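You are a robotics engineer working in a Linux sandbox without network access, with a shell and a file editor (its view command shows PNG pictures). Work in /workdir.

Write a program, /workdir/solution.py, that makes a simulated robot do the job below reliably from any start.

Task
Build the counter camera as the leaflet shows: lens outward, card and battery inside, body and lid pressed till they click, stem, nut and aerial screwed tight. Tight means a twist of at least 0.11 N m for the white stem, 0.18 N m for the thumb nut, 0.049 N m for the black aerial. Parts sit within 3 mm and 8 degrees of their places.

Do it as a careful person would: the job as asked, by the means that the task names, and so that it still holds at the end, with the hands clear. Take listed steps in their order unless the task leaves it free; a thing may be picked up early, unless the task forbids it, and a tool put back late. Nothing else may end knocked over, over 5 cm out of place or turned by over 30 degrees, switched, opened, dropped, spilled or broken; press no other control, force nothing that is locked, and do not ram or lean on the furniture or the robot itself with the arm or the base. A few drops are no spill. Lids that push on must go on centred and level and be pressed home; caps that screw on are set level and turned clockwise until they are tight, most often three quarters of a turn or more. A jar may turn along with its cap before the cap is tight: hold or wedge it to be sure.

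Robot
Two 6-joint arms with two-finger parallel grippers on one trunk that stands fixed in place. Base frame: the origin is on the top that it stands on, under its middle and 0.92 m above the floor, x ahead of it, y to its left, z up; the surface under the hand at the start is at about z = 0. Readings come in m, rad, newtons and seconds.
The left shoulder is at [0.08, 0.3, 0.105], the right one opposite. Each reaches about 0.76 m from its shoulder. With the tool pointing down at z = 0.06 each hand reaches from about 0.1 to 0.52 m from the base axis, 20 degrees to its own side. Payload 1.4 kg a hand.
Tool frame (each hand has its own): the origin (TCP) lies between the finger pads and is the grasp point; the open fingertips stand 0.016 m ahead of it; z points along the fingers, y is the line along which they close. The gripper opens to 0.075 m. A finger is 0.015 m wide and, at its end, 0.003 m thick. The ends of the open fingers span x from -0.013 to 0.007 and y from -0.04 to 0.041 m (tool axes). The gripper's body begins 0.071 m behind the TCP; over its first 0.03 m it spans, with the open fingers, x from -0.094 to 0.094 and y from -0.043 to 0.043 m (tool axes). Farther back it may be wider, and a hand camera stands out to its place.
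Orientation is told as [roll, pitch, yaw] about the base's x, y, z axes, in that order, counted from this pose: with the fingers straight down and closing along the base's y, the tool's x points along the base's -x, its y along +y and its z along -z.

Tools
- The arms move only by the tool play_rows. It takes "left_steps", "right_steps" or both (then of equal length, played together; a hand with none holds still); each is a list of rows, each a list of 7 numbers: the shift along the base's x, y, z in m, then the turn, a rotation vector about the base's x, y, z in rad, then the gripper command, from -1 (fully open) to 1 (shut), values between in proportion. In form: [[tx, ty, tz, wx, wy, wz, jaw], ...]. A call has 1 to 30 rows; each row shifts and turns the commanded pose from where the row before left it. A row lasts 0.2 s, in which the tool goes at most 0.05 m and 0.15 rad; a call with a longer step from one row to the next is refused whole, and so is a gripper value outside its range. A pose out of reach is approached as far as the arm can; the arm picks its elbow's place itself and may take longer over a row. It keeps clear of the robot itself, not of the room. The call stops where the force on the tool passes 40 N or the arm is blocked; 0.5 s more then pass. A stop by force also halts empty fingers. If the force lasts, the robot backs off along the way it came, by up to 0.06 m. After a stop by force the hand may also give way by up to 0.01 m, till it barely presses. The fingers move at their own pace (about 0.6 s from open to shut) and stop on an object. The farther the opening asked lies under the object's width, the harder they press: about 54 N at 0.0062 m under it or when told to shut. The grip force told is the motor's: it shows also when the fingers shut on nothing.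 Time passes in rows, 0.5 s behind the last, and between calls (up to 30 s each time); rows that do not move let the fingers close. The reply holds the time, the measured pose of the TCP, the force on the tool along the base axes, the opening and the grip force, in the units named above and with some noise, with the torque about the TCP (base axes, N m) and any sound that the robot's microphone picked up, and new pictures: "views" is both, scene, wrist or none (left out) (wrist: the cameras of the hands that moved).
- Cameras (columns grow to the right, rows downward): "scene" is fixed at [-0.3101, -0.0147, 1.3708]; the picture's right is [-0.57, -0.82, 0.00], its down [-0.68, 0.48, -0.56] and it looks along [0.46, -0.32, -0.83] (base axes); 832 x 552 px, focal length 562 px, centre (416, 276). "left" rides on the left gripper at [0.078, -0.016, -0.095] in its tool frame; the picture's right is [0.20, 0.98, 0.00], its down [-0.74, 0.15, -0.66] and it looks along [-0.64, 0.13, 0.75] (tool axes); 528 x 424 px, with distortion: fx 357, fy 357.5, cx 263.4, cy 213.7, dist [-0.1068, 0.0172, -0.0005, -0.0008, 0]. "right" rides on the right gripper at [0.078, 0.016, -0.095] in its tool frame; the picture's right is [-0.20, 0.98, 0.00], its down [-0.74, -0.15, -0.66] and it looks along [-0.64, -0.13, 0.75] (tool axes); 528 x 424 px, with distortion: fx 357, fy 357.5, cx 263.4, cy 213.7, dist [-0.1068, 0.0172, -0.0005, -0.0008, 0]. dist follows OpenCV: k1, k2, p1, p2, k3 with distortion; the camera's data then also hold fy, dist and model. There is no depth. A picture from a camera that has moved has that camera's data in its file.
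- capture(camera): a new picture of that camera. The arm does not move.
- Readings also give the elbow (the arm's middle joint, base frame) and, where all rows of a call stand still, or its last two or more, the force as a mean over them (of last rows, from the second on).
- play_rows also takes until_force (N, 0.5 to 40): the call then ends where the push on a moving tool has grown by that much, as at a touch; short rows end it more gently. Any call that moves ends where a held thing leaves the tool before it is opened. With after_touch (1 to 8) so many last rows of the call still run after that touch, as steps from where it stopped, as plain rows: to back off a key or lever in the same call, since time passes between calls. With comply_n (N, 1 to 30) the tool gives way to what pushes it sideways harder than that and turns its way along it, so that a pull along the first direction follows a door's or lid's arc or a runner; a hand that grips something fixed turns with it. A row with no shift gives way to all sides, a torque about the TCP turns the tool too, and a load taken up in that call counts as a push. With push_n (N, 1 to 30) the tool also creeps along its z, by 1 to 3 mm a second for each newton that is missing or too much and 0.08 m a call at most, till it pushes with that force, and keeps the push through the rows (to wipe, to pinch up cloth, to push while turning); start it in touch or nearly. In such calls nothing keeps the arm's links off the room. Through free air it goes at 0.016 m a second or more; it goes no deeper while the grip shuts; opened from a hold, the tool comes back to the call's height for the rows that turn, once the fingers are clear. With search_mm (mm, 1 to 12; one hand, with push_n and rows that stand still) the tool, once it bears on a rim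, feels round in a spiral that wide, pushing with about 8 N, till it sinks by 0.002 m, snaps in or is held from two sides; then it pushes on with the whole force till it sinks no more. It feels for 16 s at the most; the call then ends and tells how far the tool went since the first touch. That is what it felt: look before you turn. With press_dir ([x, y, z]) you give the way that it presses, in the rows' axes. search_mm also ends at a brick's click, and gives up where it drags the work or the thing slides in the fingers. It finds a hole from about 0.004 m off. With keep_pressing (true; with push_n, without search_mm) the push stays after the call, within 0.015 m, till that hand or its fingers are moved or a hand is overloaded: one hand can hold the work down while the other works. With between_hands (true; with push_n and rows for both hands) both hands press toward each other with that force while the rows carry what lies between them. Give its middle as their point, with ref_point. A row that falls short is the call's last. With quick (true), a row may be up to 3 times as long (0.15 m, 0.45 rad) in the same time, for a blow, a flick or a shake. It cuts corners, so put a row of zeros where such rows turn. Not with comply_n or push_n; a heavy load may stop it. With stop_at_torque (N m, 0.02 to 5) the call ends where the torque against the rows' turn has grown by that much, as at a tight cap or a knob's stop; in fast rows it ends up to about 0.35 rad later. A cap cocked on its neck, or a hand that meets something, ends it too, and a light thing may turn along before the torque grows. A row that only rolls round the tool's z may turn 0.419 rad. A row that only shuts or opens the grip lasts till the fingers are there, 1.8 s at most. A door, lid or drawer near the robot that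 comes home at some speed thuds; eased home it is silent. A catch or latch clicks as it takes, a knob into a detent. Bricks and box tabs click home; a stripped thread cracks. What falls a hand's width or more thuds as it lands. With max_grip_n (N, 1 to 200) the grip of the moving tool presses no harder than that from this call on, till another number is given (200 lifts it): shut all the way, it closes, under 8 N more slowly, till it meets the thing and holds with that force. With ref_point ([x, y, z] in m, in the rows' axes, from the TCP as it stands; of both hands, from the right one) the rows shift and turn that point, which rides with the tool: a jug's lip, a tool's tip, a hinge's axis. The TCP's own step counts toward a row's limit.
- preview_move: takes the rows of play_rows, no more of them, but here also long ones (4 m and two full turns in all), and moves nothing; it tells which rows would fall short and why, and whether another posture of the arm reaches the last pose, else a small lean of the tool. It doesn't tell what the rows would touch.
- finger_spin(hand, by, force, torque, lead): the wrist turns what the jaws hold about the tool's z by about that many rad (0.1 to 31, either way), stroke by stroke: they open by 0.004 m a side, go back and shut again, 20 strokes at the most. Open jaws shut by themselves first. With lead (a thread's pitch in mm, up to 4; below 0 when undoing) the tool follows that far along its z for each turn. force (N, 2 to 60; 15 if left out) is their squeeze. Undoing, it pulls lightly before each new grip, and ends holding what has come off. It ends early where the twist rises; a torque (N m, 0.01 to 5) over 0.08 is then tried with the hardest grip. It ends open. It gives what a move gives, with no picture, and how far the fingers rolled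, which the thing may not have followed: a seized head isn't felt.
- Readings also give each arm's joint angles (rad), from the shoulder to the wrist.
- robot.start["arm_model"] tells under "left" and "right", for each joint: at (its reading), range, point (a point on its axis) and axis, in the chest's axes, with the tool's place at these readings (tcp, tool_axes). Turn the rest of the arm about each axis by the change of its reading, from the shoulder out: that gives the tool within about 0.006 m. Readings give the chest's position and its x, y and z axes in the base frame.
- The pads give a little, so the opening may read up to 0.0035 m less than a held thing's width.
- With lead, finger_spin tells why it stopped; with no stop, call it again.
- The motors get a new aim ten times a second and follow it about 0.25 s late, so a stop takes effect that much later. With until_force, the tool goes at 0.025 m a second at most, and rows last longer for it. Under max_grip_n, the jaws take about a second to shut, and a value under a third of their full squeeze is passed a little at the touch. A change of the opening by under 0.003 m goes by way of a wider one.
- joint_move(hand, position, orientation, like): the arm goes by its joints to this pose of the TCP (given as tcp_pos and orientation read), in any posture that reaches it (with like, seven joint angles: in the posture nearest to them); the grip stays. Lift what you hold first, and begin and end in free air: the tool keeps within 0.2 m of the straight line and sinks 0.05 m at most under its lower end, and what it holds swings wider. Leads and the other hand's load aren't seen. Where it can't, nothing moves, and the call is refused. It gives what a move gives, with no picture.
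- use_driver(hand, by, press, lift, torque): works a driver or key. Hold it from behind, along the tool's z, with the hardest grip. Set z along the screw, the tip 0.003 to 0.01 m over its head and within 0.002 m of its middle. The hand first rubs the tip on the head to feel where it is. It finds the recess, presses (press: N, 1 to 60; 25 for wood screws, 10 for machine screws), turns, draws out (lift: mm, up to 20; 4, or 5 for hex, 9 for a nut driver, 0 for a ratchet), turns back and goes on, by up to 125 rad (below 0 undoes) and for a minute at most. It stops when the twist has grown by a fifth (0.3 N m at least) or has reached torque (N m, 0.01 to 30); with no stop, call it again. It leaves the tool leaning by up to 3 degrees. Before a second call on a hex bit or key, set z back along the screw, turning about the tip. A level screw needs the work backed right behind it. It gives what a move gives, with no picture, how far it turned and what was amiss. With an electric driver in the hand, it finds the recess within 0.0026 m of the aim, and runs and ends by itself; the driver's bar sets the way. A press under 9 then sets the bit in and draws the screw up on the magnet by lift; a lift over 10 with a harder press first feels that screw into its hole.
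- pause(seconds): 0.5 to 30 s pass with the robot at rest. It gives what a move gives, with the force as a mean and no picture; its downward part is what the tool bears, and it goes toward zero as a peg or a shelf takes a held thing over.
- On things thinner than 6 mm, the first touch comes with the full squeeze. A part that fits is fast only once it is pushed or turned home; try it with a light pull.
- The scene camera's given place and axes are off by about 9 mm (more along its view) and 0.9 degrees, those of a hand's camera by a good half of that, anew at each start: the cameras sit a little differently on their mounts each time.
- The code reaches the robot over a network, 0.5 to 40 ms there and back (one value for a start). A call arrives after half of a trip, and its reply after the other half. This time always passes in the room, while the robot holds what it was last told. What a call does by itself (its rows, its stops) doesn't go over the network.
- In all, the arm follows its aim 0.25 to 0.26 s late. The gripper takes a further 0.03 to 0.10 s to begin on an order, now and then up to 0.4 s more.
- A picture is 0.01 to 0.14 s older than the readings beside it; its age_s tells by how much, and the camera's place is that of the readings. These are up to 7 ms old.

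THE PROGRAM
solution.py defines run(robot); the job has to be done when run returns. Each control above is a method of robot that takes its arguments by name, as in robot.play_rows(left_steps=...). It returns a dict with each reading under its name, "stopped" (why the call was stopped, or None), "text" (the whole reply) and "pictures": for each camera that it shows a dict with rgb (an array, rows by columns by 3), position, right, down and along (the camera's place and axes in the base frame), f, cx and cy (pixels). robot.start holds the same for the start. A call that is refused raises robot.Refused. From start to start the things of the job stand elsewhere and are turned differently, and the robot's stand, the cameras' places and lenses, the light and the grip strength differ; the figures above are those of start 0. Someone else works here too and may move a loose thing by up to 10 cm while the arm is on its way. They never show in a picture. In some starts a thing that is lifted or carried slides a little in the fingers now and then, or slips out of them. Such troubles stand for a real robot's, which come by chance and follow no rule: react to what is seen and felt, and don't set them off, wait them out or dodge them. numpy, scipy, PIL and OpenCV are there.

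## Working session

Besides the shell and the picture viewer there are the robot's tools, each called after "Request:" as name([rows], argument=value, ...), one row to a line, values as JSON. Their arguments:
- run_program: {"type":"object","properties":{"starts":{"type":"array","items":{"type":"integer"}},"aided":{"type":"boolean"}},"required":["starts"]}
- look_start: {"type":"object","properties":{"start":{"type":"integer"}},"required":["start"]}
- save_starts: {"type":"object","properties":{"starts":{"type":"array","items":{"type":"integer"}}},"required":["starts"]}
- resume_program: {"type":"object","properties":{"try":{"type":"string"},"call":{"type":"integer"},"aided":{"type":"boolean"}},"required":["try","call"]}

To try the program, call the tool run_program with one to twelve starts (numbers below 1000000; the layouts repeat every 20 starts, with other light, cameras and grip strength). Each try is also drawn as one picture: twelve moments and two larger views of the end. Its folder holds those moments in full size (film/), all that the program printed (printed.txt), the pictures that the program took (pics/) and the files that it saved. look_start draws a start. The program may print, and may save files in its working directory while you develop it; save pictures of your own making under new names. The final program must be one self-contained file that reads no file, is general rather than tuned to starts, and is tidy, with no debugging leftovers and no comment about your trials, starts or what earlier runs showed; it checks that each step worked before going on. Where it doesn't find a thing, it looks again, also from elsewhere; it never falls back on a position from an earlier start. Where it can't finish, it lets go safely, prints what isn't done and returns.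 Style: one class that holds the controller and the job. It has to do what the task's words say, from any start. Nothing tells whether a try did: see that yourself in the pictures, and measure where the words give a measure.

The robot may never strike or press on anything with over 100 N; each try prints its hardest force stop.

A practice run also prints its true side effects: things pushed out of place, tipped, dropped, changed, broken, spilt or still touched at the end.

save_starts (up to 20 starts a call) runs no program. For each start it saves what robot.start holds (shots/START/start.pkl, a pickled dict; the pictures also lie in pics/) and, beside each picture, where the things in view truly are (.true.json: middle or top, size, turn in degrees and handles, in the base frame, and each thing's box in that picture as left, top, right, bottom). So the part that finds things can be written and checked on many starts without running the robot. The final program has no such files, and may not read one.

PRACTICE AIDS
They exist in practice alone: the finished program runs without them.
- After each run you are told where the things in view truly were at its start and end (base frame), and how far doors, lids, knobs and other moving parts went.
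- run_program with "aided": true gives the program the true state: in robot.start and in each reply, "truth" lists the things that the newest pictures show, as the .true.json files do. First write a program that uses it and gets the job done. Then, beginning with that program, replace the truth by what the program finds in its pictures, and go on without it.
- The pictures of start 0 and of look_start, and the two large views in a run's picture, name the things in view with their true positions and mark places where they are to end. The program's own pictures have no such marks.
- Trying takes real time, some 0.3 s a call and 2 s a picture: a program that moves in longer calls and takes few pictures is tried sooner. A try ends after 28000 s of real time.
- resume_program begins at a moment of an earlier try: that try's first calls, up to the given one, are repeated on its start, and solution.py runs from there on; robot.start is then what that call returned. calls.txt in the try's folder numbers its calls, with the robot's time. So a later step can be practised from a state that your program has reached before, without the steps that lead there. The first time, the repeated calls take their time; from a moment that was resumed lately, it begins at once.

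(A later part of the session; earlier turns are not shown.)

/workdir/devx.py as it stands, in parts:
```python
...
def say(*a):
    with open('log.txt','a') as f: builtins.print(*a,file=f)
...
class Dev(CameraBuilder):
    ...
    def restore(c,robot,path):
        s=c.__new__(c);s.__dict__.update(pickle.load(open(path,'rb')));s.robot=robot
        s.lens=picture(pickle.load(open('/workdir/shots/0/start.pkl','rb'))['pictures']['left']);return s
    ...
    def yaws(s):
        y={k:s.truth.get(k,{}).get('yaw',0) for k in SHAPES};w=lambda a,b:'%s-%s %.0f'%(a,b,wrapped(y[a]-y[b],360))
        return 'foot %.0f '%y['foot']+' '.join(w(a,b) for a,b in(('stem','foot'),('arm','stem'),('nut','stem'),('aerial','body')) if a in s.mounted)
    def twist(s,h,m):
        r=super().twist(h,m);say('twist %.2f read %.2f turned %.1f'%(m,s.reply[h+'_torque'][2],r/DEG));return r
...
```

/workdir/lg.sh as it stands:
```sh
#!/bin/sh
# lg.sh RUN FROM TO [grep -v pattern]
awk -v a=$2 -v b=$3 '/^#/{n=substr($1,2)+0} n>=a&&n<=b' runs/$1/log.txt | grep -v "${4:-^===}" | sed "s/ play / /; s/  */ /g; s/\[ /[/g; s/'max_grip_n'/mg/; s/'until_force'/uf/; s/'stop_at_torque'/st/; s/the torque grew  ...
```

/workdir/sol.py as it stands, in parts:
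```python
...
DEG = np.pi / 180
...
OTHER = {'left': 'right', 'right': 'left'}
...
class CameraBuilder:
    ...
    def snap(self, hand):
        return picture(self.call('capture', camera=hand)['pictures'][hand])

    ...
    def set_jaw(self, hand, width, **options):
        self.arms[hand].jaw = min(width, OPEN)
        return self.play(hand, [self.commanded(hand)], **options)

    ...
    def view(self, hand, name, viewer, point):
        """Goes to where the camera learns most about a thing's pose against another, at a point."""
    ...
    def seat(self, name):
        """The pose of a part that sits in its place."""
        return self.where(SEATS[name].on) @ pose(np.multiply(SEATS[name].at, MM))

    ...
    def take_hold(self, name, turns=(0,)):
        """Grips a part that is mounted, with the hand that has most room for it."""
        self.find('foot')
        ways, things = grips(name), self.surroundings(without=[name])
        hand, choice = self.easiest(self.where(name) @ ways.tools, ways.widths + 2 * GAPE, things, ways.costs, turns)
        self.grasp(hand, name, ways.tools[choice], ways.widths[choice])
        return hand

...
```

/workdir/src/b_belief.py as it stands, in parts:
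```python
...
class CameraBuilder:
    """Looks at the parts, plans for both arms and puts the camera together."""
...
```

```bash
cd /workdir; grep -v "^#" runs/017_start27/log.txt | sed 's/twist //; s/ read / /; s/ turned / /' | awk '/^-?[0-9]/{printf "[%s %s %s] ",$1,$2,$3; next}{print "\n"$0}' | cut -c1-260 | grep -v '^$'; W=150 ./lg.sh 017_start27 728 770 look | head -50
```

```text
=== snapshot back728 call 728 t1052 cpu1
REARM 741 aerial 0.005
REARM 767 lid 0.005
HEARD 780 ['snap'] 2
[0.30 0.10 0.7] 
HEARD 794 ['pop'] 1
[0.30 0.02 0.8] [0.30 0.03 0.4] [0.30 0.06 0.3] 
TW foot -69 stem-foot -50 arm-stem -25 nut-stem 163 aerial-body 80
[0.30 0.12 0.3] [0.30 0.14 0.6] 
TW end foot -69 stem-foot -50 arm-stem -25 nut-stem 163 aerial-body 80
[-0.40 -0.06 -1.8] [-0.40 -0.11 -1.4] [-0.40 -0.07 -1.6] [-0.40 -0.14 -1.4] 
TW foot -69 stem-foot -50 arm-stem -25 nut-stem 163 aerial-body 83
[-0.40 -0.12 -1.1] [-0.40 -0.12 -1.3] [-0.40 -0.13 -1.1] [-0.40 -0.06 -1.4] 
TW foot -69 stem-foot -50 arm-stem -25 nut-stem 163 aerial-body 88
[-0.40 -0.04 -1.3] [-0.40 -0.11 -1.3] [-0.40 -0.12 -0.9] [-0.40 -0.12 -1.5] 
TW foot -69 stem-foot -50 arm-stem -25 nut-stem 163 aerial-body 93
[-0.40 -0.10 -1.1] [-0.40 -0.09 -1.3] [-0.40 -0.06 -1.2] [-0.40 -0.12 -1.3] 
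TW foot -69 stem-foot -50 arm-stem -25 nut-stem 163 aerial-body 99
[-0.40 -0.10 -1.2] [-0.40 -0.13 -1.4] [-0.40 -0.09 -1.5] [-0.40 -0.04 -1.9] 
TW foot -69 stem-foot -50 arm-stem -25 nut-stem 163 aerial-body 105
[-0.40 -0.06 -1.6] [-0.40 -0.09 -1.6] [-0.40 -0.13 -1.5] [-0.40 -0.07 -1.5] 
TW foot -69 stem-foot -50 arm-stem -25 nut-stem 163 aerial-body 111
[-0.40 -0.08 -1.3] [-0.40 -0.10 -1.6] [-0.40 -0.09 -1.3] [-0.40 -0.08 -1.4] 
TW foot -69 stem-foot -50 arm-stem -25 nut-stem 163 aerial-body 117
[-0.40 -0.05 -1.4] [-0.40 -0.04 -1.7] 
TW end foot -69 stem-foot -50 arm-stem -25 nut-stem 163 aerial-body 120
[0.40 0.02 1.9] [0.40 0.05 1.6] [0.40 0.05 1.4] [0.40 0.10 1.4] 
TW foot -69 stem-foot -50 arm-stem -25 nut-stem 163 aerial-body 116
[0.40 0.05 1.4] [0.40 0.02 1.5] [0.40 0.03 1.5] [0.40 0.03 1.4] 
TW foot -69 stem-foot -50 arm-stem -25 nut-stem 163 aerial-body 110
[0.40 0.04 1.6] [0.40 0.07 1.6] [0.40 0.07 1.7] [0.40 0.03 1.6] 
TW foot -69 stem-foot -50 arm-stem -25 nut-stem 163 aerial-body 103
[0.40 0.00 1.4] [0.40 0.04 1.7] [0.40 0.06 1.7] [0.40 0.08 1.3] 
TW foot -69 stem-foot -50 arm-stem -25 nut-stem 163 aerial-body 97
[0.40 0.05 1.3] [0.40 0.10 1.6] [0.40 0.08 1.4] [0.40 0.07 1.4] 
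TW foot -69 stem-foot -50 arm-stem -25 nut-stem 163 aerial-body 91
[0.40 0.12 1.4] [0.40 0.03 1.4] [0.40 0.04 1.3] [0.40 0.18 1.2] 
TW foot -69 stem-foot -50 arm-stem -25 nut-stem 163 aerial-body 86
[0.40 0.06 1.1] [0.40 0.09 1.2] [0.40 0.04 1.0] [0.40 0.16 1.0] 
TW foot -69 stem-foot -50 arm-stem -25 nut-stem 163 aerial-body 82
[0.40 0.12 1.2] [0.40 0.12 1.2] [0.40 0.13 1.1] [0.40 0.20 0.7] 
TW foot -69 stem-foot -50 arm-stem -25 nut-stem 163 aerial-body 79
[0.40 0.18 0.5] [0.40 0.22 0.3] [0.40 0.22 0.3] 
TW end foot -69 stem-foot -51 arm-stem -25 nut-stem 163 aerial-body 79
[0.50 0.24 0.5] [0.50 0.31 0.2] [0.50 0.24 0.0] 
TW end foot -69 stem-foot -51 arm-stem -26 nut-stem 162 aerial-body 78
[0.60 0.34 0.2] [0.60 0.38 0.2] [0.60 0.42 0.5] 
TW end foot -69 stem-foot -51 arm-stem -26 nut-stem 162 aerial-body 79
[0.80 0.46 1.1] [0.80 0.46 0.8] [0.80 0.47 0.9] 
TW end foot -69 stem-foot -51 arm-stem -26 nut-stem 162 aerial-body 79
[0.60 0.19 0.6] [0.60 0.22 0.4] [0.60 0.24 0.4] [0.60 0.21 0.2] 
TW foot -69 stem-foot -51 arm-stem -26 nut-stem 162 aerial-body 78
[0.60 0.17 0.3] [0.60 0.18 0.2] [0.60 0.16 0.3] [0.60 0.15 0.3] 
TW foot -69 stem-foot -51 arm-stem -26 nut-stem 162 aerial-body 78
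TW end foot -69 stem-foot -51 arm-stem -26 nut-stem 162 aerial-body 78
[-0.60 -0.14 -1.3] [-0.60 -0.15 -0.5] [-0.60 -0.15 -0.0] [-0.60 -0.14 -0.3] 
TW foot -69 stem-foot -51 arm-stem -25 nut-stem 164 aerial-body 78
[-0.60 -0.20 -0.7] [-0.60 -0.29 -0.6] [-0.60 -0.28 -0.3] [-0.60 -0.24 -0.1] 
TW foot -69 stem-foot -49 arm-stem -26 nut-stem 164 aerial-body 78
[-0.60 -0.16 -0.1] [-0.60 -0.25 -0.1] [-0.60 -0.17 -0.1] [-0.60 -0.22 -0.0] 
TW foot -69 stem-foot -49 arm-stem -26 nut-stem 164 aerial-body 78
[-0.60 -0.21 -0.2] [-0.60 -0.15 -0.3] [-0.60 -0.15 -0.3] [-0.60 -0.15 -0.0] 
TW foot -69 stem-foot -49 arm-stem -25 nut-stem 165 aerial-body 78
[-0.60 -0.14 0.0] [-0.60 -0.11 -0.1] [-0.60 -0.16 -0.0] [-0.60 -0.13 -0.0] 
TW foot -69 stem-foot -49 arm-stem -25 nut-stem 166 aerial-body 78
[-0.60 -0.12 -0.1] [-0.60 -0.13 -0.0] 
TW end foot -69 stem-foot -49 arm-stem -25 nut-stem 166 aerial-body 78
[0.60 0.14 1.2] [0.60 0.13 0.6] [0.60 0.22 0.5] [0.60 0.18 0.3] 
TW foot -69 stem-foot -50 arm-stem -25 nut-stem 166 aerial-body 78
[0.60 0.10 0.6] [0.60 0.11 0.5] [0.60 0.10 0.3] [0.60 0.19 0.5] 
TW foot -69 stem-foot -51 arm-stem -26 nut-stem 165 aerial-body 78
[0.60 0.20 0.4] [0.60 0.22 0.3] [0.60 0.19 0.2] [0.60 0.22 0.2] 
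TW foot -69 stem-foot -51 arm-stem -26 nut-stem 165 aerial-body 79
[0.60 0.21 0.1] [0.60 0.23 0.2] [0.60 0.28 0.2] [0.60 0.29 0.2] 
TW foot -69 stem-foot -51 arm-stem -26 nut-stem 164 aerial-body 79
[0.60 0.17 0.1] [0.60 0.15 0.2] [0.60 0.13 -0.0] [0.60 0.17 0.1] 
TW foot -69 stem-foot -51 arm-stem -26 nut-stem 164 aerial-body 79
[0.60 0.29 0.1] [0.60 0.23 -0.0] [0.60 0.19 -0.0] [0.60 0.50 0.1] 
TW foot -69 stem-foot -51 arm-stem -26 nut-stem 164 aerial-body 78
[0.60 0.25 0.2] [0.60 0.23 0.2] [0.60 0.22 0.2] [0.60 0.20 -0.0] 
TW foot -69 stem-foot -51 arm-stem -26 nut-stem 164 aerial-body 78
[0.60 0.21 -0.0] [0.60 0.18 0.1] 
TW end foot -69 stem-foot -51 arm-stem -26 nut-stem 164 aerial-body 78
[0.80 0.27 0.8] [0.80 0.36 0.5] [0.80 0.32 0.8] [0.80 0.30 0.9] 
TW foot -69 stem-foot -51 arm-stem -26 nut-stem 161 aerial-body 78
[0.80 0.30 0.8] 
TW end foot -69 stem-foot -51 arm-stem -26 nut-stem 160 aerial-body 78
[1.00 0.35 1.2] [1.00 0.31 1.1] [1.00 0.51 0.8] [1.00 0.30 0.6] 
TW foot -70 stem-foot -52 arm-stem -25 nut-stem 159 aerial-body 78
[1.00 0.35 0.5] 
TW end foot -70 stem-foot -52 arm-stem -25 nut-stem 158 aerial-body 78
[1.30 0.29 3.0] [1.30 0.04 3.8] [1.30 0.08 3.6] 
TW end foot -80 stem-foot -51 arm-stem -26 nut-stem 157 aerial-body 79
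#729 l n3 [269.4 114.9 208.6] F[-0 -1 1] M0.02 w65.9 g0 
#730 l n1 [269.6 115 208.5] F[0 -0 1] M-0.02 w0.0 g43 
#732 l n2 [269.4 115.6 196.3] F[0 -1 1] M0.02 w0.0 g43 
#733 l n1 [269.3 115.5 196.2] F[0 -0 2] M0.01 w0.0 g43 
#734 l n2 [269 115.7 195.4] F[-1 2 2] M-0.08 w0.0 g43 
#735 l n2 [268.8 115.6 195 ] F[-3 2 6] M-0.04 w0.0 g44 
#736 l n2 [269.2 115.4 194.9] F[-2 1 12] M0.00 w0.0 g43 
#737 l n2 [269.2 115.4 193.2] F[-2 2 13] M-0.04 w0.0 g43 
#738 l n2 [269.7 115.4 191.7] F[-2 2 18] M0.01 w0.0 g43 
#739 l n1 [269.7 115.3 191.5] F[-5 1 19] M0.06 w0.0 g43 
#740 l n6 [269.6 115.2 196 ] F[-1 -0 4] M-0.01 w0.0 g43 
#741 l n4 [269.1 115.1 224.1] F[-1 1 -1] M0.00 w0.0 g43 
REARM 741 aerial 0.005
#742 l n4 [291.9 85.2 244.5] F[-0 -0 1] M0.02 w28.9 g0 
#744 l n1 [292 84.8 244.8] F[-0 1 -1] M-0.05 w28.9 g0 
#745 l n5 [292.7 82.7 200.3] F[1 1 1] M-0.03 w28.9 g0 {uf: 15} 
#747 l n1 [292.5 82.3 200.7] F[0 -0 -1] M0.01 w13.5 g16 {mg: 20} 
#748 l n1 [292.4 82.3 200.7] F[1 0 0] M0.00 w13.2 g35 {mg: 40} 
#749 l n2 [291.5 82.7 204.1] F[1 -1 -1] M0.05 w13.2 g35 
#750 l n1 [291 82.1 205.9] F[1 0 -2] M-0.02 w13.2 g35 
#751 l n2 [291.7 82.7 201.6] F[1 -0 3] M0.03 w13.2 g35 
#752 l n1 [291.4 82.6 201.9] F[0 -0 1] M-0.01 w13.2 g35 
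#753 l n1 [291.4 82.5 201.9] F[1 -0 0] M0.01 w23.1 g0 
#754 l n5 [290 82.7 244.7] F[-1 1 -2] M0.00 w23.1 g0 
#755 l n4 [269.5 115.1 207.8] F[1 -0 0] M-0.04 w23.1 g0 
#756 l n1 [269.4 115.3 207.7] F[0 0 1] M0.04 w0.0 g30 
#758 l n2 [270.4 115.3 197.2] F[2 -1 3] M0.05 w0.0 g31 
#759 l n1 [271.2 114.5 197.1] F[-0 0 2] M-0.04 w0.0 g30 
#760 l n1 [271.5 114.1 195.6] F[-0 -0 4] M-0.05 w0.0 g31 
#761 l n2 [271.9 114 195.3] F[-2 1 8] M-0.01 w0.0 g31 
#762 l n2 [271.9 113.9 193.2] F[-2 2 11] M-0.03 w0.0 g31 
#763 l n2 [272.1 113.9 192 ] F[-3 2 13] M-0.02 w0.0 g31 
#764 l n2 [272.2 113.8 191.6] F[-5 3 16] M-0.06 w0.0 g30 
#765 l n1 [272.4 114.3 191.5] F[-4 4 19] M0.02 w0.0 g31 
#766 l n8 [273 113.6 196.4] F[-1 -0 3] M0.02 w0.0 g31 
#767 l n4 [272.8 113.1 224.5] F[0 0 -2] M0.00 w0.0 g30 
REARM 767 lid 0.005
#768 l n4 [272 114.9 208.8] F[1 0 1] M-0.01 w72.7 g0 
#770 l n1 [271.2 114.2 208.8] F[0 1 -0] M-0.05 w72.7 g0 
```

```bash
cd /workdir; W=150 ./lg.sh 017_start27 767 796 xxx | head -50; W=130 ./lg.sh 015_start27 596 608 xxx; W=130 ./lg.sh 015_start27 768 782 look
```

```text
#767 l n4 [272.8 113.1 224.5] F[0 0 -2] M0.00 w0.0 g30 
REARM 767 lid 0.005
#768 l n4 [272 114.9 208.8] F[1 0 1] M-0.01 w72.7 g0 
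#769 look l left:94/83/0 body:33/83/0 lid:81/87/3 aeri:61/83/0 bloc:137/79/0
#770 l n1 [271.2 114.2 208.8] F[0 1 -0] M-0.05 w72.7 g0 
#771 l n4 [271.9 114.5 178.8] F[1 -2 1] M-0.01 w72.7 g0 {uf: 15} 
#772 look l left:93/80/0 body:109/80/1 lid:81/85/7 boar:12/90/3 aeri:38/81/1 bloc:129/81/2
#773 l n1 [270.6 113.9 178.1] F[0 0 1] M-0.01 w55.7 g34 {mg: 40} 
#774 l n1 [270.6 113.9 178.1] F[-1 1 1] M-0.02 w55.7 g34 {mg: 40} 
#775 l n2 [270.4 114.3 179.8] F[-1 -0 -2] M0.04 w55.7 g34 
#776 l n1 [270 114.3 181.5] F[-0 -0 -1] M-0.02 w55.7 g34 
#777 l n1 [270.1 114.8 182 ] F[-1 1 -2] M-0.03 w55.7 g34 
#778 l n1 [269.9 114.4 184.5] F[0 0 -2] M0.00 w55.7 g33 
#779 l n3 [270.2 114.9 179.3] F[0 0 2] M-0.01 w55.7 g34 
#780 l n2 [269.9 114.2 177.7] F[0 -0 5] M-0.01 w55.7 g34 heard: snap
HEARD 780 ['snap'] 2
#781 l n2 [269.9 114.2 178 ] F[2 -0 2] M-0.02 w55.7 g34 
#782 l n1 [269.9 114.2 177.4] F[1 0 0] M-0.03 w65.6 g0 
#783 l n4 [268.5 114.6 208.2] F[-0 1 -1] M0.01 w65.6 g0 
#784 l n4 [291.1 84.8 244.3] F[0 0 -1] M-0.02 w65.6 g0 
#785 l n1 [292 83.8 245.5] F[0 -1 2] M0.03 w29.5 g0 
#786 look l left:88/90/0 lid:22/100/0 aeri:65/89/0 bloc:20/100/0
#787 l n1 [291.9 83.9 245.3] F[0 1 0] M-0.01 w29.5 g0 
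#788 l n5 [291.8 83.7 200.5] F[2 -1 1] M-0.02 w29.5 g0 {uf: 15} 
#789 look l left:88/93/0 lid:57/89/1 aeri:60/91/0 bloc:39/87/0
#790 l n1 [291.7 83.4 200.4] F[0 -0 1] M-0.01 w13.5 g17 {mg: 20} 
#791 l n1 [291.7 83.4 200.4] F[0 -0 -0] M-0.01 w12.6 g56 {mg: 54} 
#792 r n9 [269.9 9.2 177.5] F[-1 0 0] M0.01 w74.7 g0 
#793 l n2 [291.2 83 200.7] F[0 2 2] M0.10 w12.6 g57 
twist 0.30 read 0.10 turned 0.7
#794 l n1 [290.4 82.3 200.6] F[0 0 1] M0.02 w12.6 g56 heard: pop
HEARD 794 ['pop'] 1
twist 0.30 read 0.02 turned 0.8
#795 l n1 [290 82 200.5] F[1 1 1] M0.03 w12.6 g56 
twist 0.30 read 0.03 turned 0.4
#796 l n1 [289.8 81.8 200.5] F[-0 1 2] M0.06 w12.6 g56 
twist 0.30 read 0.06 turned 0.3
TW foot -69 stem-foot -50 arm-stem -25 nut-stem 163 aerial-body 80
#596 look r righ:100/85/0 body:84/91/3 arm:73/91/0 lid:41/99/0 boar:20/80/0 aeri:66/90/1 foot:67/86/0 nut:52/91/0 stem:25/78/0
#597 l n3 [289.8 83.3 270.3] F[-1 0 -1] M0.01 w25.2 g0 
#598 r n10 [260 6.1 198.1] F[-1 1 -1] M-0.03 w74.7 g0 
#599 look l left:83/92/0 aeri:65/85/0 bloc:33/86/0
#600 look r righ:100/95/0 body:94/98/2 arm:67/85/3 lid:53/80/1 boar:87/63/4 aeri:83/93/1 foot:55/95/0 nut:52/80/2 stem:25/100/0
#601 l n7 [291.5 83.2 203.4] F[0 -2 1] M0.05 w25.2 g0 {uf: 15} 
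#602 l n7 [292 84.8 203 ] F[-1 1 -3] M-0.06 w25.2 g0 
#603 l n1 [290.8 82.9 204.8] F[-0 0 -1] M0.01 w25.2 g0 
#604 l n1 [290.8 82.9 204.8] F[0 0 0] M-0.04 w13.7 g15 {mg: 12.0} 
#605 l n12 [289.9 82.4 204.7] F[-2 -0 0] M0.02 w13.7 g16 {st: 0.074} heard: pop
HEARD 605 ['pop'] 1
#606 l n1 [289.5 82.4 204.3] F[-1 -0 -1] M0.03 w23.1 g0 
#607 l n13 [291.5 84 204 ] F[-1 2 -1] M-0.04 w23.1 g0 
stroke 607 aerial 7 False sq12 rise 3.5 foot -69.0
#608 look l left:86/92/0 body:29/86/6 lid:73/95/4 aeri:74/90/2 boar:63/80/5 nut:39/81/12
#768 l n8 [270.9 116.6 196.2] F[-0 0 1] M-0.01 w0.1 g9 
#769 l n4 [270.5 117.2 225.3] F[-1 -0 -2] M0.02 w0.1 g9 
#770 l n4 [271.8 115.7 209.3] F[-2 1 -4] M0.01 w72.3 g0 
#772 l n1 [271.6 114.7 209.7] F[0 1 -0] M-0.01 w72.3 g0 
#773 l n4 [271.8 114.1 179.2] F[0 -1 1] M-0.01 w72.3 g0 {uf: 15} 
#775 l n1 [270.8 115.1 178.7] F[-0 -0 -1] M-0.02 w55.4 g33 {mg: 40} 
#776 l n2 [270.5 115.6 179.2] F[0 -1 -1] M0.02 w55.4 g34 
#777 l n1 [270.4 115.5 180.7] F[-2 1 -4] M0.04 w55.4 g34 
#778 l n1 [270.1 115.6 182.5] F[0 -0 -0] M-0.01 w55.4 g34 
#779 l n2 [270.1 115.3 179.6] F[-0 0 -1] M0.00 w55.4 g34 
#780 l n2 [270.4 115.6 178.6] F[-1 -0 5] M0.03 w55.4 g34 heard: snap
HEARD 780 ['snap'] 2
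#781 l n2 [270.4 115.5 178.9] F[1 -0 2] M0.01 w55.4 g34 
#782 l n1 [270.5 115.3 178.9] F[1 -1 1] M0.00 w65.4 g0 
```

```bash
cd /workdir; W=130 ./lg.sh 015_start20 615 626 look;  W=130 ./lg.sh 015_start20 722 752 look; W=130 ./lg.sh 015_start27 445 453 look; W=130 ./lg.sh 015_start27 555 564 look
```

```text
#617 l n1 [349.2 24.8 214.4] F[1 -1 -0] M0.01 w13.2 g16 
#618 l n1 [349.5 25.8 215.2] F[-2 2 -2] M0.03 w13.2 g16 
#619 l n1 [349.6 25.1 214.9] F[-2 2 -2] M-0.02 w13.2 g16 
#622 l n4 [349.4 25.1 209.6] F[2 -3 2] M0.05 w13.2 g16 
#623 l n2 [349 25.5 208.3] F[-2 3 -4] M-0.02 w13.2 g16 
#624 l n1 [347.3 23.2 202.1] F[3 -2 5] M-0.04 w13.1 g16 {'push_n': 4, 'search_mm': 4} the left tool went since the first touch: [-
HEARD 624 ['pop'] 1
FEEL 621 aerial [0.3 -0.1 15.2 0.9 0.6 -5.1] True 3 -> [5.2 1.2 2.5]
#722 l n1 [311.1 23.8 206.9] F[0 0 0] M0.03 w0.0 g9 
#724 l n2 [309.5 19.9 196.9] F[2 -2 3] M-0.01 w0.0 g9 
#725 l n1 [310.1 19.8 194.1] F[0 -0 3] M0.09 w0.0 g9 
#726 l n2 [309.6 20.2 193.3] F[-2 2 2] M-0.03 w0.0 g9 
#727 l n2 [309.1 19.7 192.4] F[-2 4 6] M-0.06 w0.0 g10 
#728 l n2 [309.2 19.9 191.4] F[-4 3 10] M0.04 w0.0 g9 
#729 l n2 [309.1 19.3 190.9] F[-1 2 16] M0.01 w0.0 g9 
#730 l n2 [308.8 18.7 189.9] F[-3 2 19] M0.01 w0.0 g9 
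#731 l n2 [309.1 18 185.3] F[-4 3 22] M0.05 w0.0 g9 
#732 l n9 [310.1 16.9 193.6] F[-1 2 2] M0.04 w0.0 g9 
#733 l n4 [309.1 16.9 224.3] F[-1 1 -4] M-0.03 w0.0 g9 
#734 l n14 [330.3 368.4 232.9] F[1 1 2] M-0.01 w0.0 g9 
#735 r n21 [311.7 14.9 212.3] F[-0 -1 -1] M0.01 w74.8 g0 
#736 r n1 [311.6 14.9 212.3] F[-0 -1 0] M0.01 w74.8 g0 
#738 r n1 [311.6 18.1 208.2] F[0 -1 -1] M0.04 w74.8 g0 
#739 r n4 [312.9 18.5 175.1] F[2 4 3] M0.00 w74.8 g0 {uf: 15} 
#741 r n1 [311.1 19.2 175.3] F[-0 1 -0] M0.01 w74.8 g0 
#742 r n1 [311.2 18.7 176.7] F[0 -2 -0] M0.00 w74.8 g0 
#743 r n1 [311.1 19.4 178.5] F[0 1 0] M0.00 w55.8 g32 {mg: 40} 
#744 r n2 [312 19 179] F[0 -2 -3] M0.02 w55.8 g33 
#745 r n1 [311.6 18.3 181.1] F[-0 -1 -3] M-0.01 w55.8 g33 
#746 r n2 [311.4 18.9 179.3] F[-0 1 2] M-0.02 w55.8 g32 
#747 r n2 [310.7 19.2 177.6] F[-0 0 5] M-0.04 w55.8 g32 
#748 r n2 [310.6 19.2 176.9] F[-1 2 10] M-0.04 w55.8 g32 
#749 r n4 [311.5 18.8 177.8] F[-1 -1 2] M-0.04 w55.8 g33 
#750 r n1 [311.5 18.7 175.7] F[0 0 0] M-0.04 w65.5 g0 
#751 r n4 [312.8 19.4 208.6] F[-1 -3 -4] M-0.03 w65.5 g0 
PRINT Trying again: a latch did not take
=== snapshot back751 call 751 cpu204
#752 r n10 [311.1 17.4 207.3] F[-1 -0 -0] M0.03 w65.5 g0 
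#447 l n3 [274 102.7 148.9] F[-1 -0 -1] M0.01 w55.9 g46 
#448 l n2 [273.6 102.8 146.4] F[1 -0 -0] M0.01 w55.9 g45 
FEEL 446 body [0.6 0.2 10.2 3.8 -2.4 -5.1] True 2 -> [0.3 0.1 3.7]
#449 l n2 [274 102.5 144.4] F[0 0 2] M-0.03 w55.9 g45 {uf: 12} 
#452 l n3 [273.6 102.6 142.8] F[-2 1 4] M-0.05 w55.9 g46 heard: snap
HEARD 452 ['snap'] 1
#453 l n2 [273.8 102.6 143.2] F[-0 -1 1] M0.01 w55.9 g45 
#556 l n1 [268.4 113.6 178 ] F[-0 -0 1] M0.03 w62.5 g0 
#557 l n4 [268.1 114 211 ] F[-3 1 -1] M0.01 w62.5 g0 
#560 l n5 [267.3 115.1 209.3] F[1 -1 2] M0.01 w62.5 g0 
#561 l n1 [267.9 115.6 208.7] F[0 -1 0] M0.04 w0.0 g0 
#563 l n2 [267.6 116 196.9] F[0 -0 1] M-0.02 w0.0 g0 heard: snap
HEARD 563 ['snap'] 2
#564 l n1 [267.7 116 196.6] F[-1 0 2] M0.03 w0.0 g0 
```

```bash
cd /workdir; cat > solution.py <<'EOF'
import sys; sys.path.insert(0,'/workdir')
from devx import *
@guard
def run(robot):
    c=Dev.restore(robot,'/workdir/runs/015_start27/snap_arm.pkl')
    for a in c.arms.values():a.links=a.links[1:];a.centres=a.centres[1:];a.radii=a.radii[1:]
    c.pics=False
    def go(h,M,total,n):
        t=0;R=[]
        for k in range(n):
            d=CameraBuilder.twist(c,h,M);t+=d;R.append((d/DEG,c.reply[h+'_torque'][2]))
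            if k%5==4:c.snap(OTHER[h]);say('TW',M,c.yaws(),'step %.2f read %.3f'%tuple(np.mean(R,0)));R=[]
            if abs(t)>total*DEG:break
    h=c.take_hold('stem',(0,.5,1,1.5,1.9));c.set_jaw(h,0,max_grip_n=54)
    c.view(OTHER[h],'stem','foot',c.seat('stem')[:3,3])
    go(h,.5,30,5);go(h,-.5,105,60);go(h,.5,115,70)
    c.set_jaw(h,.035)
    go(h,-.5,105,40);go(h,.5,105,40)
EOF
```

```text
(no output)
```

Request:
resume_program(try="015_start27", call=158, aided=true)

```text
start 27: the program ran to its end; ended at 469 s after 268 calls; force stops 0; side effects: none; picture: runs/018_start27/film.png
truly, at the start (base frame, m): round black foot middle [0.317, 0.051, 0.017], turned -68.0 degrees; grey arm middle [0.288, 0.228, 0.015], turned -100.0 degrees; red memory card middle [0.264, -0.103, 0.024], turned -117.0 degrees; orange battery middle [0.179, 0.035, 0.029], turned -133.0 degrees; white stem middle [0.419, 0.274, 0.059], turned -113.0 degrees; thumb nut middle [0.519, 0.283, 0.008], turned 104.0 degrees; white camera body middle [0.475, -0.042, 0.036], turned 5.0 degrees; grey lid middle [0.469, 0.123, 0.012], turned -83.0 degrees; black aerial middle [0.396, 0.218, 0.052], turned -113.0 degrees; blue parts board middle [0.329, 0.279, 0.01], turned -113.0 degrees; small green bag middle [0.298, -0.42, 0.049], its own corners [[0.194, -0.338, 0.049], [0.184, -0.488, 0.049], [0.384, -0.501, 0.048], [0.394, -0.351, 0.048]], 100% lying open; small red bag middle [0.296, -0.417, 0.045], its own corners [[0.187, -0.342, 0.044], [0.186, -0.492, 0.045], [0.386, -0.492, 0.044], [0.387, -0.342, 0.044]], 100% lying open; green tray middle [0.527, -0.337, 0.008], turned -90.0 degrees; small blue bag middle [0.294, -0.418, 0.037], its own corners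 [[0.185, -0.344, 0.037], [0.185, -0.494, 0.036], [0.385, -0.493, 0.036], [0.385, -0.343, 0.036]], 100% lying open; small red bag middle [0.293, -0.415, 0.033], its own corners [[0.178, -0.349, 0.032], [0.189, -0.498, 0.032], [0.389, -0.483, 0.032], [0.377, -0.334, 0.032]], 100% lying open; small red bag middle [0.294, -0.431, 0.051], its own corners [[0.19, -0.348, 0.051], [0.179, -0.497, 0.051], [0.379, -0.512, 0.05], [0.389, -0.362, 0.051]], 100% lying open
truly, at the end (base frame, m): round black foot middle [0.301, 0.022, 0.017], turned -85.0 degrees; grey arm middle [0.288, 0.228, 0.015], turned -100.0 degrees; red memory card middle [0.264, -0.103, 0.024], turned -117.0 degrees; orange battery middle [0.179, 0.035, 0.029], turned -133.0 degrees; white stem middle [0.301, 0.022, 0.073], turned -131.0 degrees; thumb nut middle [0.519, 0.283, 0.008], turned 104.0 degrees; white camera body middle [0.475, -0.042, 0.036], turned 5.0 degrees; grey lid middle [0.469, 0.123, 0.012], turned -83.0 degrees; black aerial middle [0.396, 0.218, 0.052], turned -113.0 degrees; blue parts block middle [0.287, -0.115, 0.01], turned -117.0 degrees; blue parts board middle [0.329, 0.279, 0.01], turned -113.0 degrees; camera leaflet middle [0.624, -0.028, 0.133], turned -90.0 degrees; green tray middle [0.527, -0.337, 0.008], turned -90.0 degrees; small red bag middle [0.296, -0.417, 0.045], its own corners [[0.187, -0.342, 0.044], [0.186, -0.492, 0.045], [0.386, -0.492, 0.044], [0.387, -0.342, 0.044]], 100% lying open; small green bag middle [0.298, -0.42, 0.049], its own corners [[0.194, -0.338, 0.049], [0.184, -0.488, 0.049], [0.384, -0.501, 0.048], [0.394, -0.351, 0.048]], 100% lying open; small red bag middle [0.293, -0.415, 0.033], its own corners [[0.178, -0.349, 0.032],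 [0.189, -0.498, 0.032], [0.389, -0.483, 0.032], [0.377, -0.334, 0.032]], 100% lying open
truly, parts that move: stationery drawer slides from 0 (shut) to 250 (open) mm: 0 at the start, 0 to 0 on the way, 0 at the end; spares drawer slides from 0 (shut) to 250 (open) mm: 0 at the start, 0 to 0 on the way, 0 at the end
```

```bash
cd /workdir; grep -v "^#" runs/018_start27/log.txt | cut -c1-150
```

```text
TW 0.5 foot -68 stem-foot -52 step 0.75 read 0.222
TW -0.5 foot -68 stem-foot -48 step -0.83 read -0.188
TW -0.5 foot -64 stem-foot -47 step -1.02 read -0.116
TW -0.5 foot -62 stem-foot -45 step -0.88 read -0.138
TW -0.5 foot -61 stem-foot -42 step -0.96 read -0.152
TW -0.5 foot -60 stem-foot -38 step -0.97 read -0.120
TW -0.5 foot -57 stem-foot -36 step -1.06 read -0.092
TW -0.5 foot -57 stem-foot -29 step -1.30 read -0.084
TW -0.5 foot -57 stem-foot -20 step -1.76 read -0.072
TW -0.5 foot -57 stem-foot -10 step -1.94 read -0.064
TW -0.5 foot -57 stem-foot 1 step -2.08 read -0.078
TW -0.5 foot -57 stem-foot 11 step -1.95 read -0.068
TW -0.5 foot -57 stem-foot 20 step -1.98 read -0.054
TW 0.5 foot -57 stem-foot 11 step 2.19 read 0.024
TW 0.5 foot -57 stem-foot 0 step 2.17 read 0.054
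TW 0.5 foot -57 stem-foot -10 step 2.03 read 0.034
TW 0.5 foot -57 stem-foot -20 step 2.02 read 0.042
TW 0.5 foot -57 stem-foot -28 step 1.74 read 0.056
TW 0.5 foot -58 stem-foot -34 step 1.51 read 0.050
TW 0.5 foot -61 stem-foot -37 step 1.44 read 0.124
TW 0.5 foot -63 stem-foot -42 step 1.38 read 0.176
TW 0.5 foot -65 stem-foot -45 step 1.05 read 0.198
TW 0.5 foot -68 stem-foot -47 step 1.03 read 0.162
TW 0.5 foot -72 stem-foot -47 step 1.12 read 0.122
TW 0.5 foot -76 stem-foot -47 step 0.91 read 0.070
TW 0.5 foot -81 stem-foot -47 step 0.95 read 0.074
TW 0.5 foot -85 stem-foot -46 step 0.80 read 0.060
TW -0.5 foot -85 stem-foot -46 step -2.40 read -0.010
TW -0.5 foot -85 stem-foot -46 step -2.44 read -0.002
TW -0.5 foot -85 stem-foot -46 step -2.47 read -0.008
TW -0.5 foot -85 stem-foot -46 step -2.49 read -0.012
TW -0.5 foot -85 stem-foot -46 step -2.43 read -0.022
TW -0.5 foot -85 stem-foot -46 step -2.45 read -0.022
TW -0.5 foot -85 stem-foot -46 step -2.52 read -0.014
TW -0.5 foot -85 stem-foot -46 step -2.54 read -0.012
TW 0.5 foot -85 stem-foot -46 step 2.28 read 0.018
TW 0.5 foot -85 stem-foot -46 step 2.23 read 0.026
TW 0.5 foot -85 stem-foot -46 step 2.19 read 0.020
TW 0.5 foot -85 stem-foot -46 step 2.13 read 0.028
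TW 0.5 foot -85 stem-foot -46 step 2.23 read 0.020
TW 0.5 foot -85 stem-foot -46 step 2.27 read 0.012
TW 0.5 foot -85 stem-foot -46 step 2.20 read 0.014
TW 0.5 foot -85 stem-foot -46 step 2.25 read 0.016
```

```bash
cd /workdir; W=100 ./lg.sh 015_start20 590 597 look;  W=100 ./lg.sh 015_start23 670 678 look; W=100 ./lg.sh 015_start24 686 694 look; for s in 20 22 23 24 25 26 27; do grep "^bearing\|DONE arm\|DONE body\|DONE lid" runs/015_start$s/log.txt | awk '{if($1=="bearing")printf "b%s ",$2; else printf "%s %s/%s ",$2,$6,$(NF-3)}'; echo; done
```

```text
#591 l n2 [311.3 25.2 196.2] F[-2 0 -1] M0.03 w0.0 g32 
#592 l n1 [311.3 24.8 195.8] F[1 -2 4] M0.03 w0.0 g32 
#593 l n2 [311.1 24.9 195 ] F[-2 0 3] M0.01 w0.0 g31 
#594 l n2 [311.2 24.9 194 ] F[-2 1 6] M-0.04 w0.0 g31 
#595 l n2 [310.4 24.3 193.1] F[-2 3 8] M-0.06 w0.0 g32 
#596 l n2 [309.9 24.8 191.2] F[-4 3 14] M0.00 w0.0 g31 heard: snap
HEARD 596 ['snap'] 2
#597 l n6 [310.3 24.2 194.4] F[-0 0 2] M0.01 w0.0 g31 
#671 l n2 [200.6 74.8 196.5] F[1 -1 1] M-0.02 w0.0 g39 
#672 l n1 [198.9 75.6 196.6] F[-1 0 -1] M0.04 w0.0 g40 
#673 l n1 [199.1 75.2 196.4] F[1 -0 2] M0.01 w0.0 g40 
#674 l n2 [200.4 75.6 196.1] F[-1 2 2] M0.02 w0.0 g39 
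#675 l n2 [200.9 75.6 195.6] F[-2 1 8] M-0.01 w0.0 g39 
#676 l n2 [201.3 75.5 194 ] F[-2 2 11] M-0.02 w0.0 g39 
#677 l n2 [203.4 74.6 191.4] F[-1 3 12] M-0.02 w0.0 g39 heard: snap
HEARD 677 ['snap'] 2
#678 l n6 [204.1 74.4 195.3] F[-1 1 0] M0.01 w0.0 g40 
#686 r n1 [292.7 -37.3 207.4] F[0 1 0] M0.01 w0.1 g6 
#688 r n2 [294.5 -36.6 196.2] F[2 1 2] M0.05 w0.1 g7 
#689 r n1 [293.2 -34.6 196 ] F[1 1 2] M0.05 w0.1 g6 
#690 r n1 [293.4 -34 195.9] F[0 -0 2] M0.05 w0.1 g6 
#691 r n2 [293.3 -34.1 195.3] F[-0 -1 4] M0.02 w0.1 g6 
#692 r n2 [293.3 -33.8 194.6] F[-1 -2 10] M0.01 w0.1 g6 
#693 r n2 [293.1 -34 192.8] F[-4 -3 9] M-0.05 w0.1 g6 heard: snap
HEARD 693 ['snap'] 2
#694 r n5 [293.2 -34 194.5] F[-0 -0 0] M0.02 w0.1 g6 
b-80 arm y-78/-78.0 body y-81/-82.0 lid y-85/96.0 
b0 arm y-6/-6.0 body y-7/-6.0 
b140 arm y145/164.0 body y159/159.0 lid y159/157.0 
b-60 arm y-61/-61.0 body y-89/-89.0 lid y-89/-90.0 
b-60 arm y-63/-63.0 body y-68/-67.0 
b-180 arm y171/171.0 
b-140 arm y-140/-139.0 body y-143/-141.0 lid y-145/-144.0 
```

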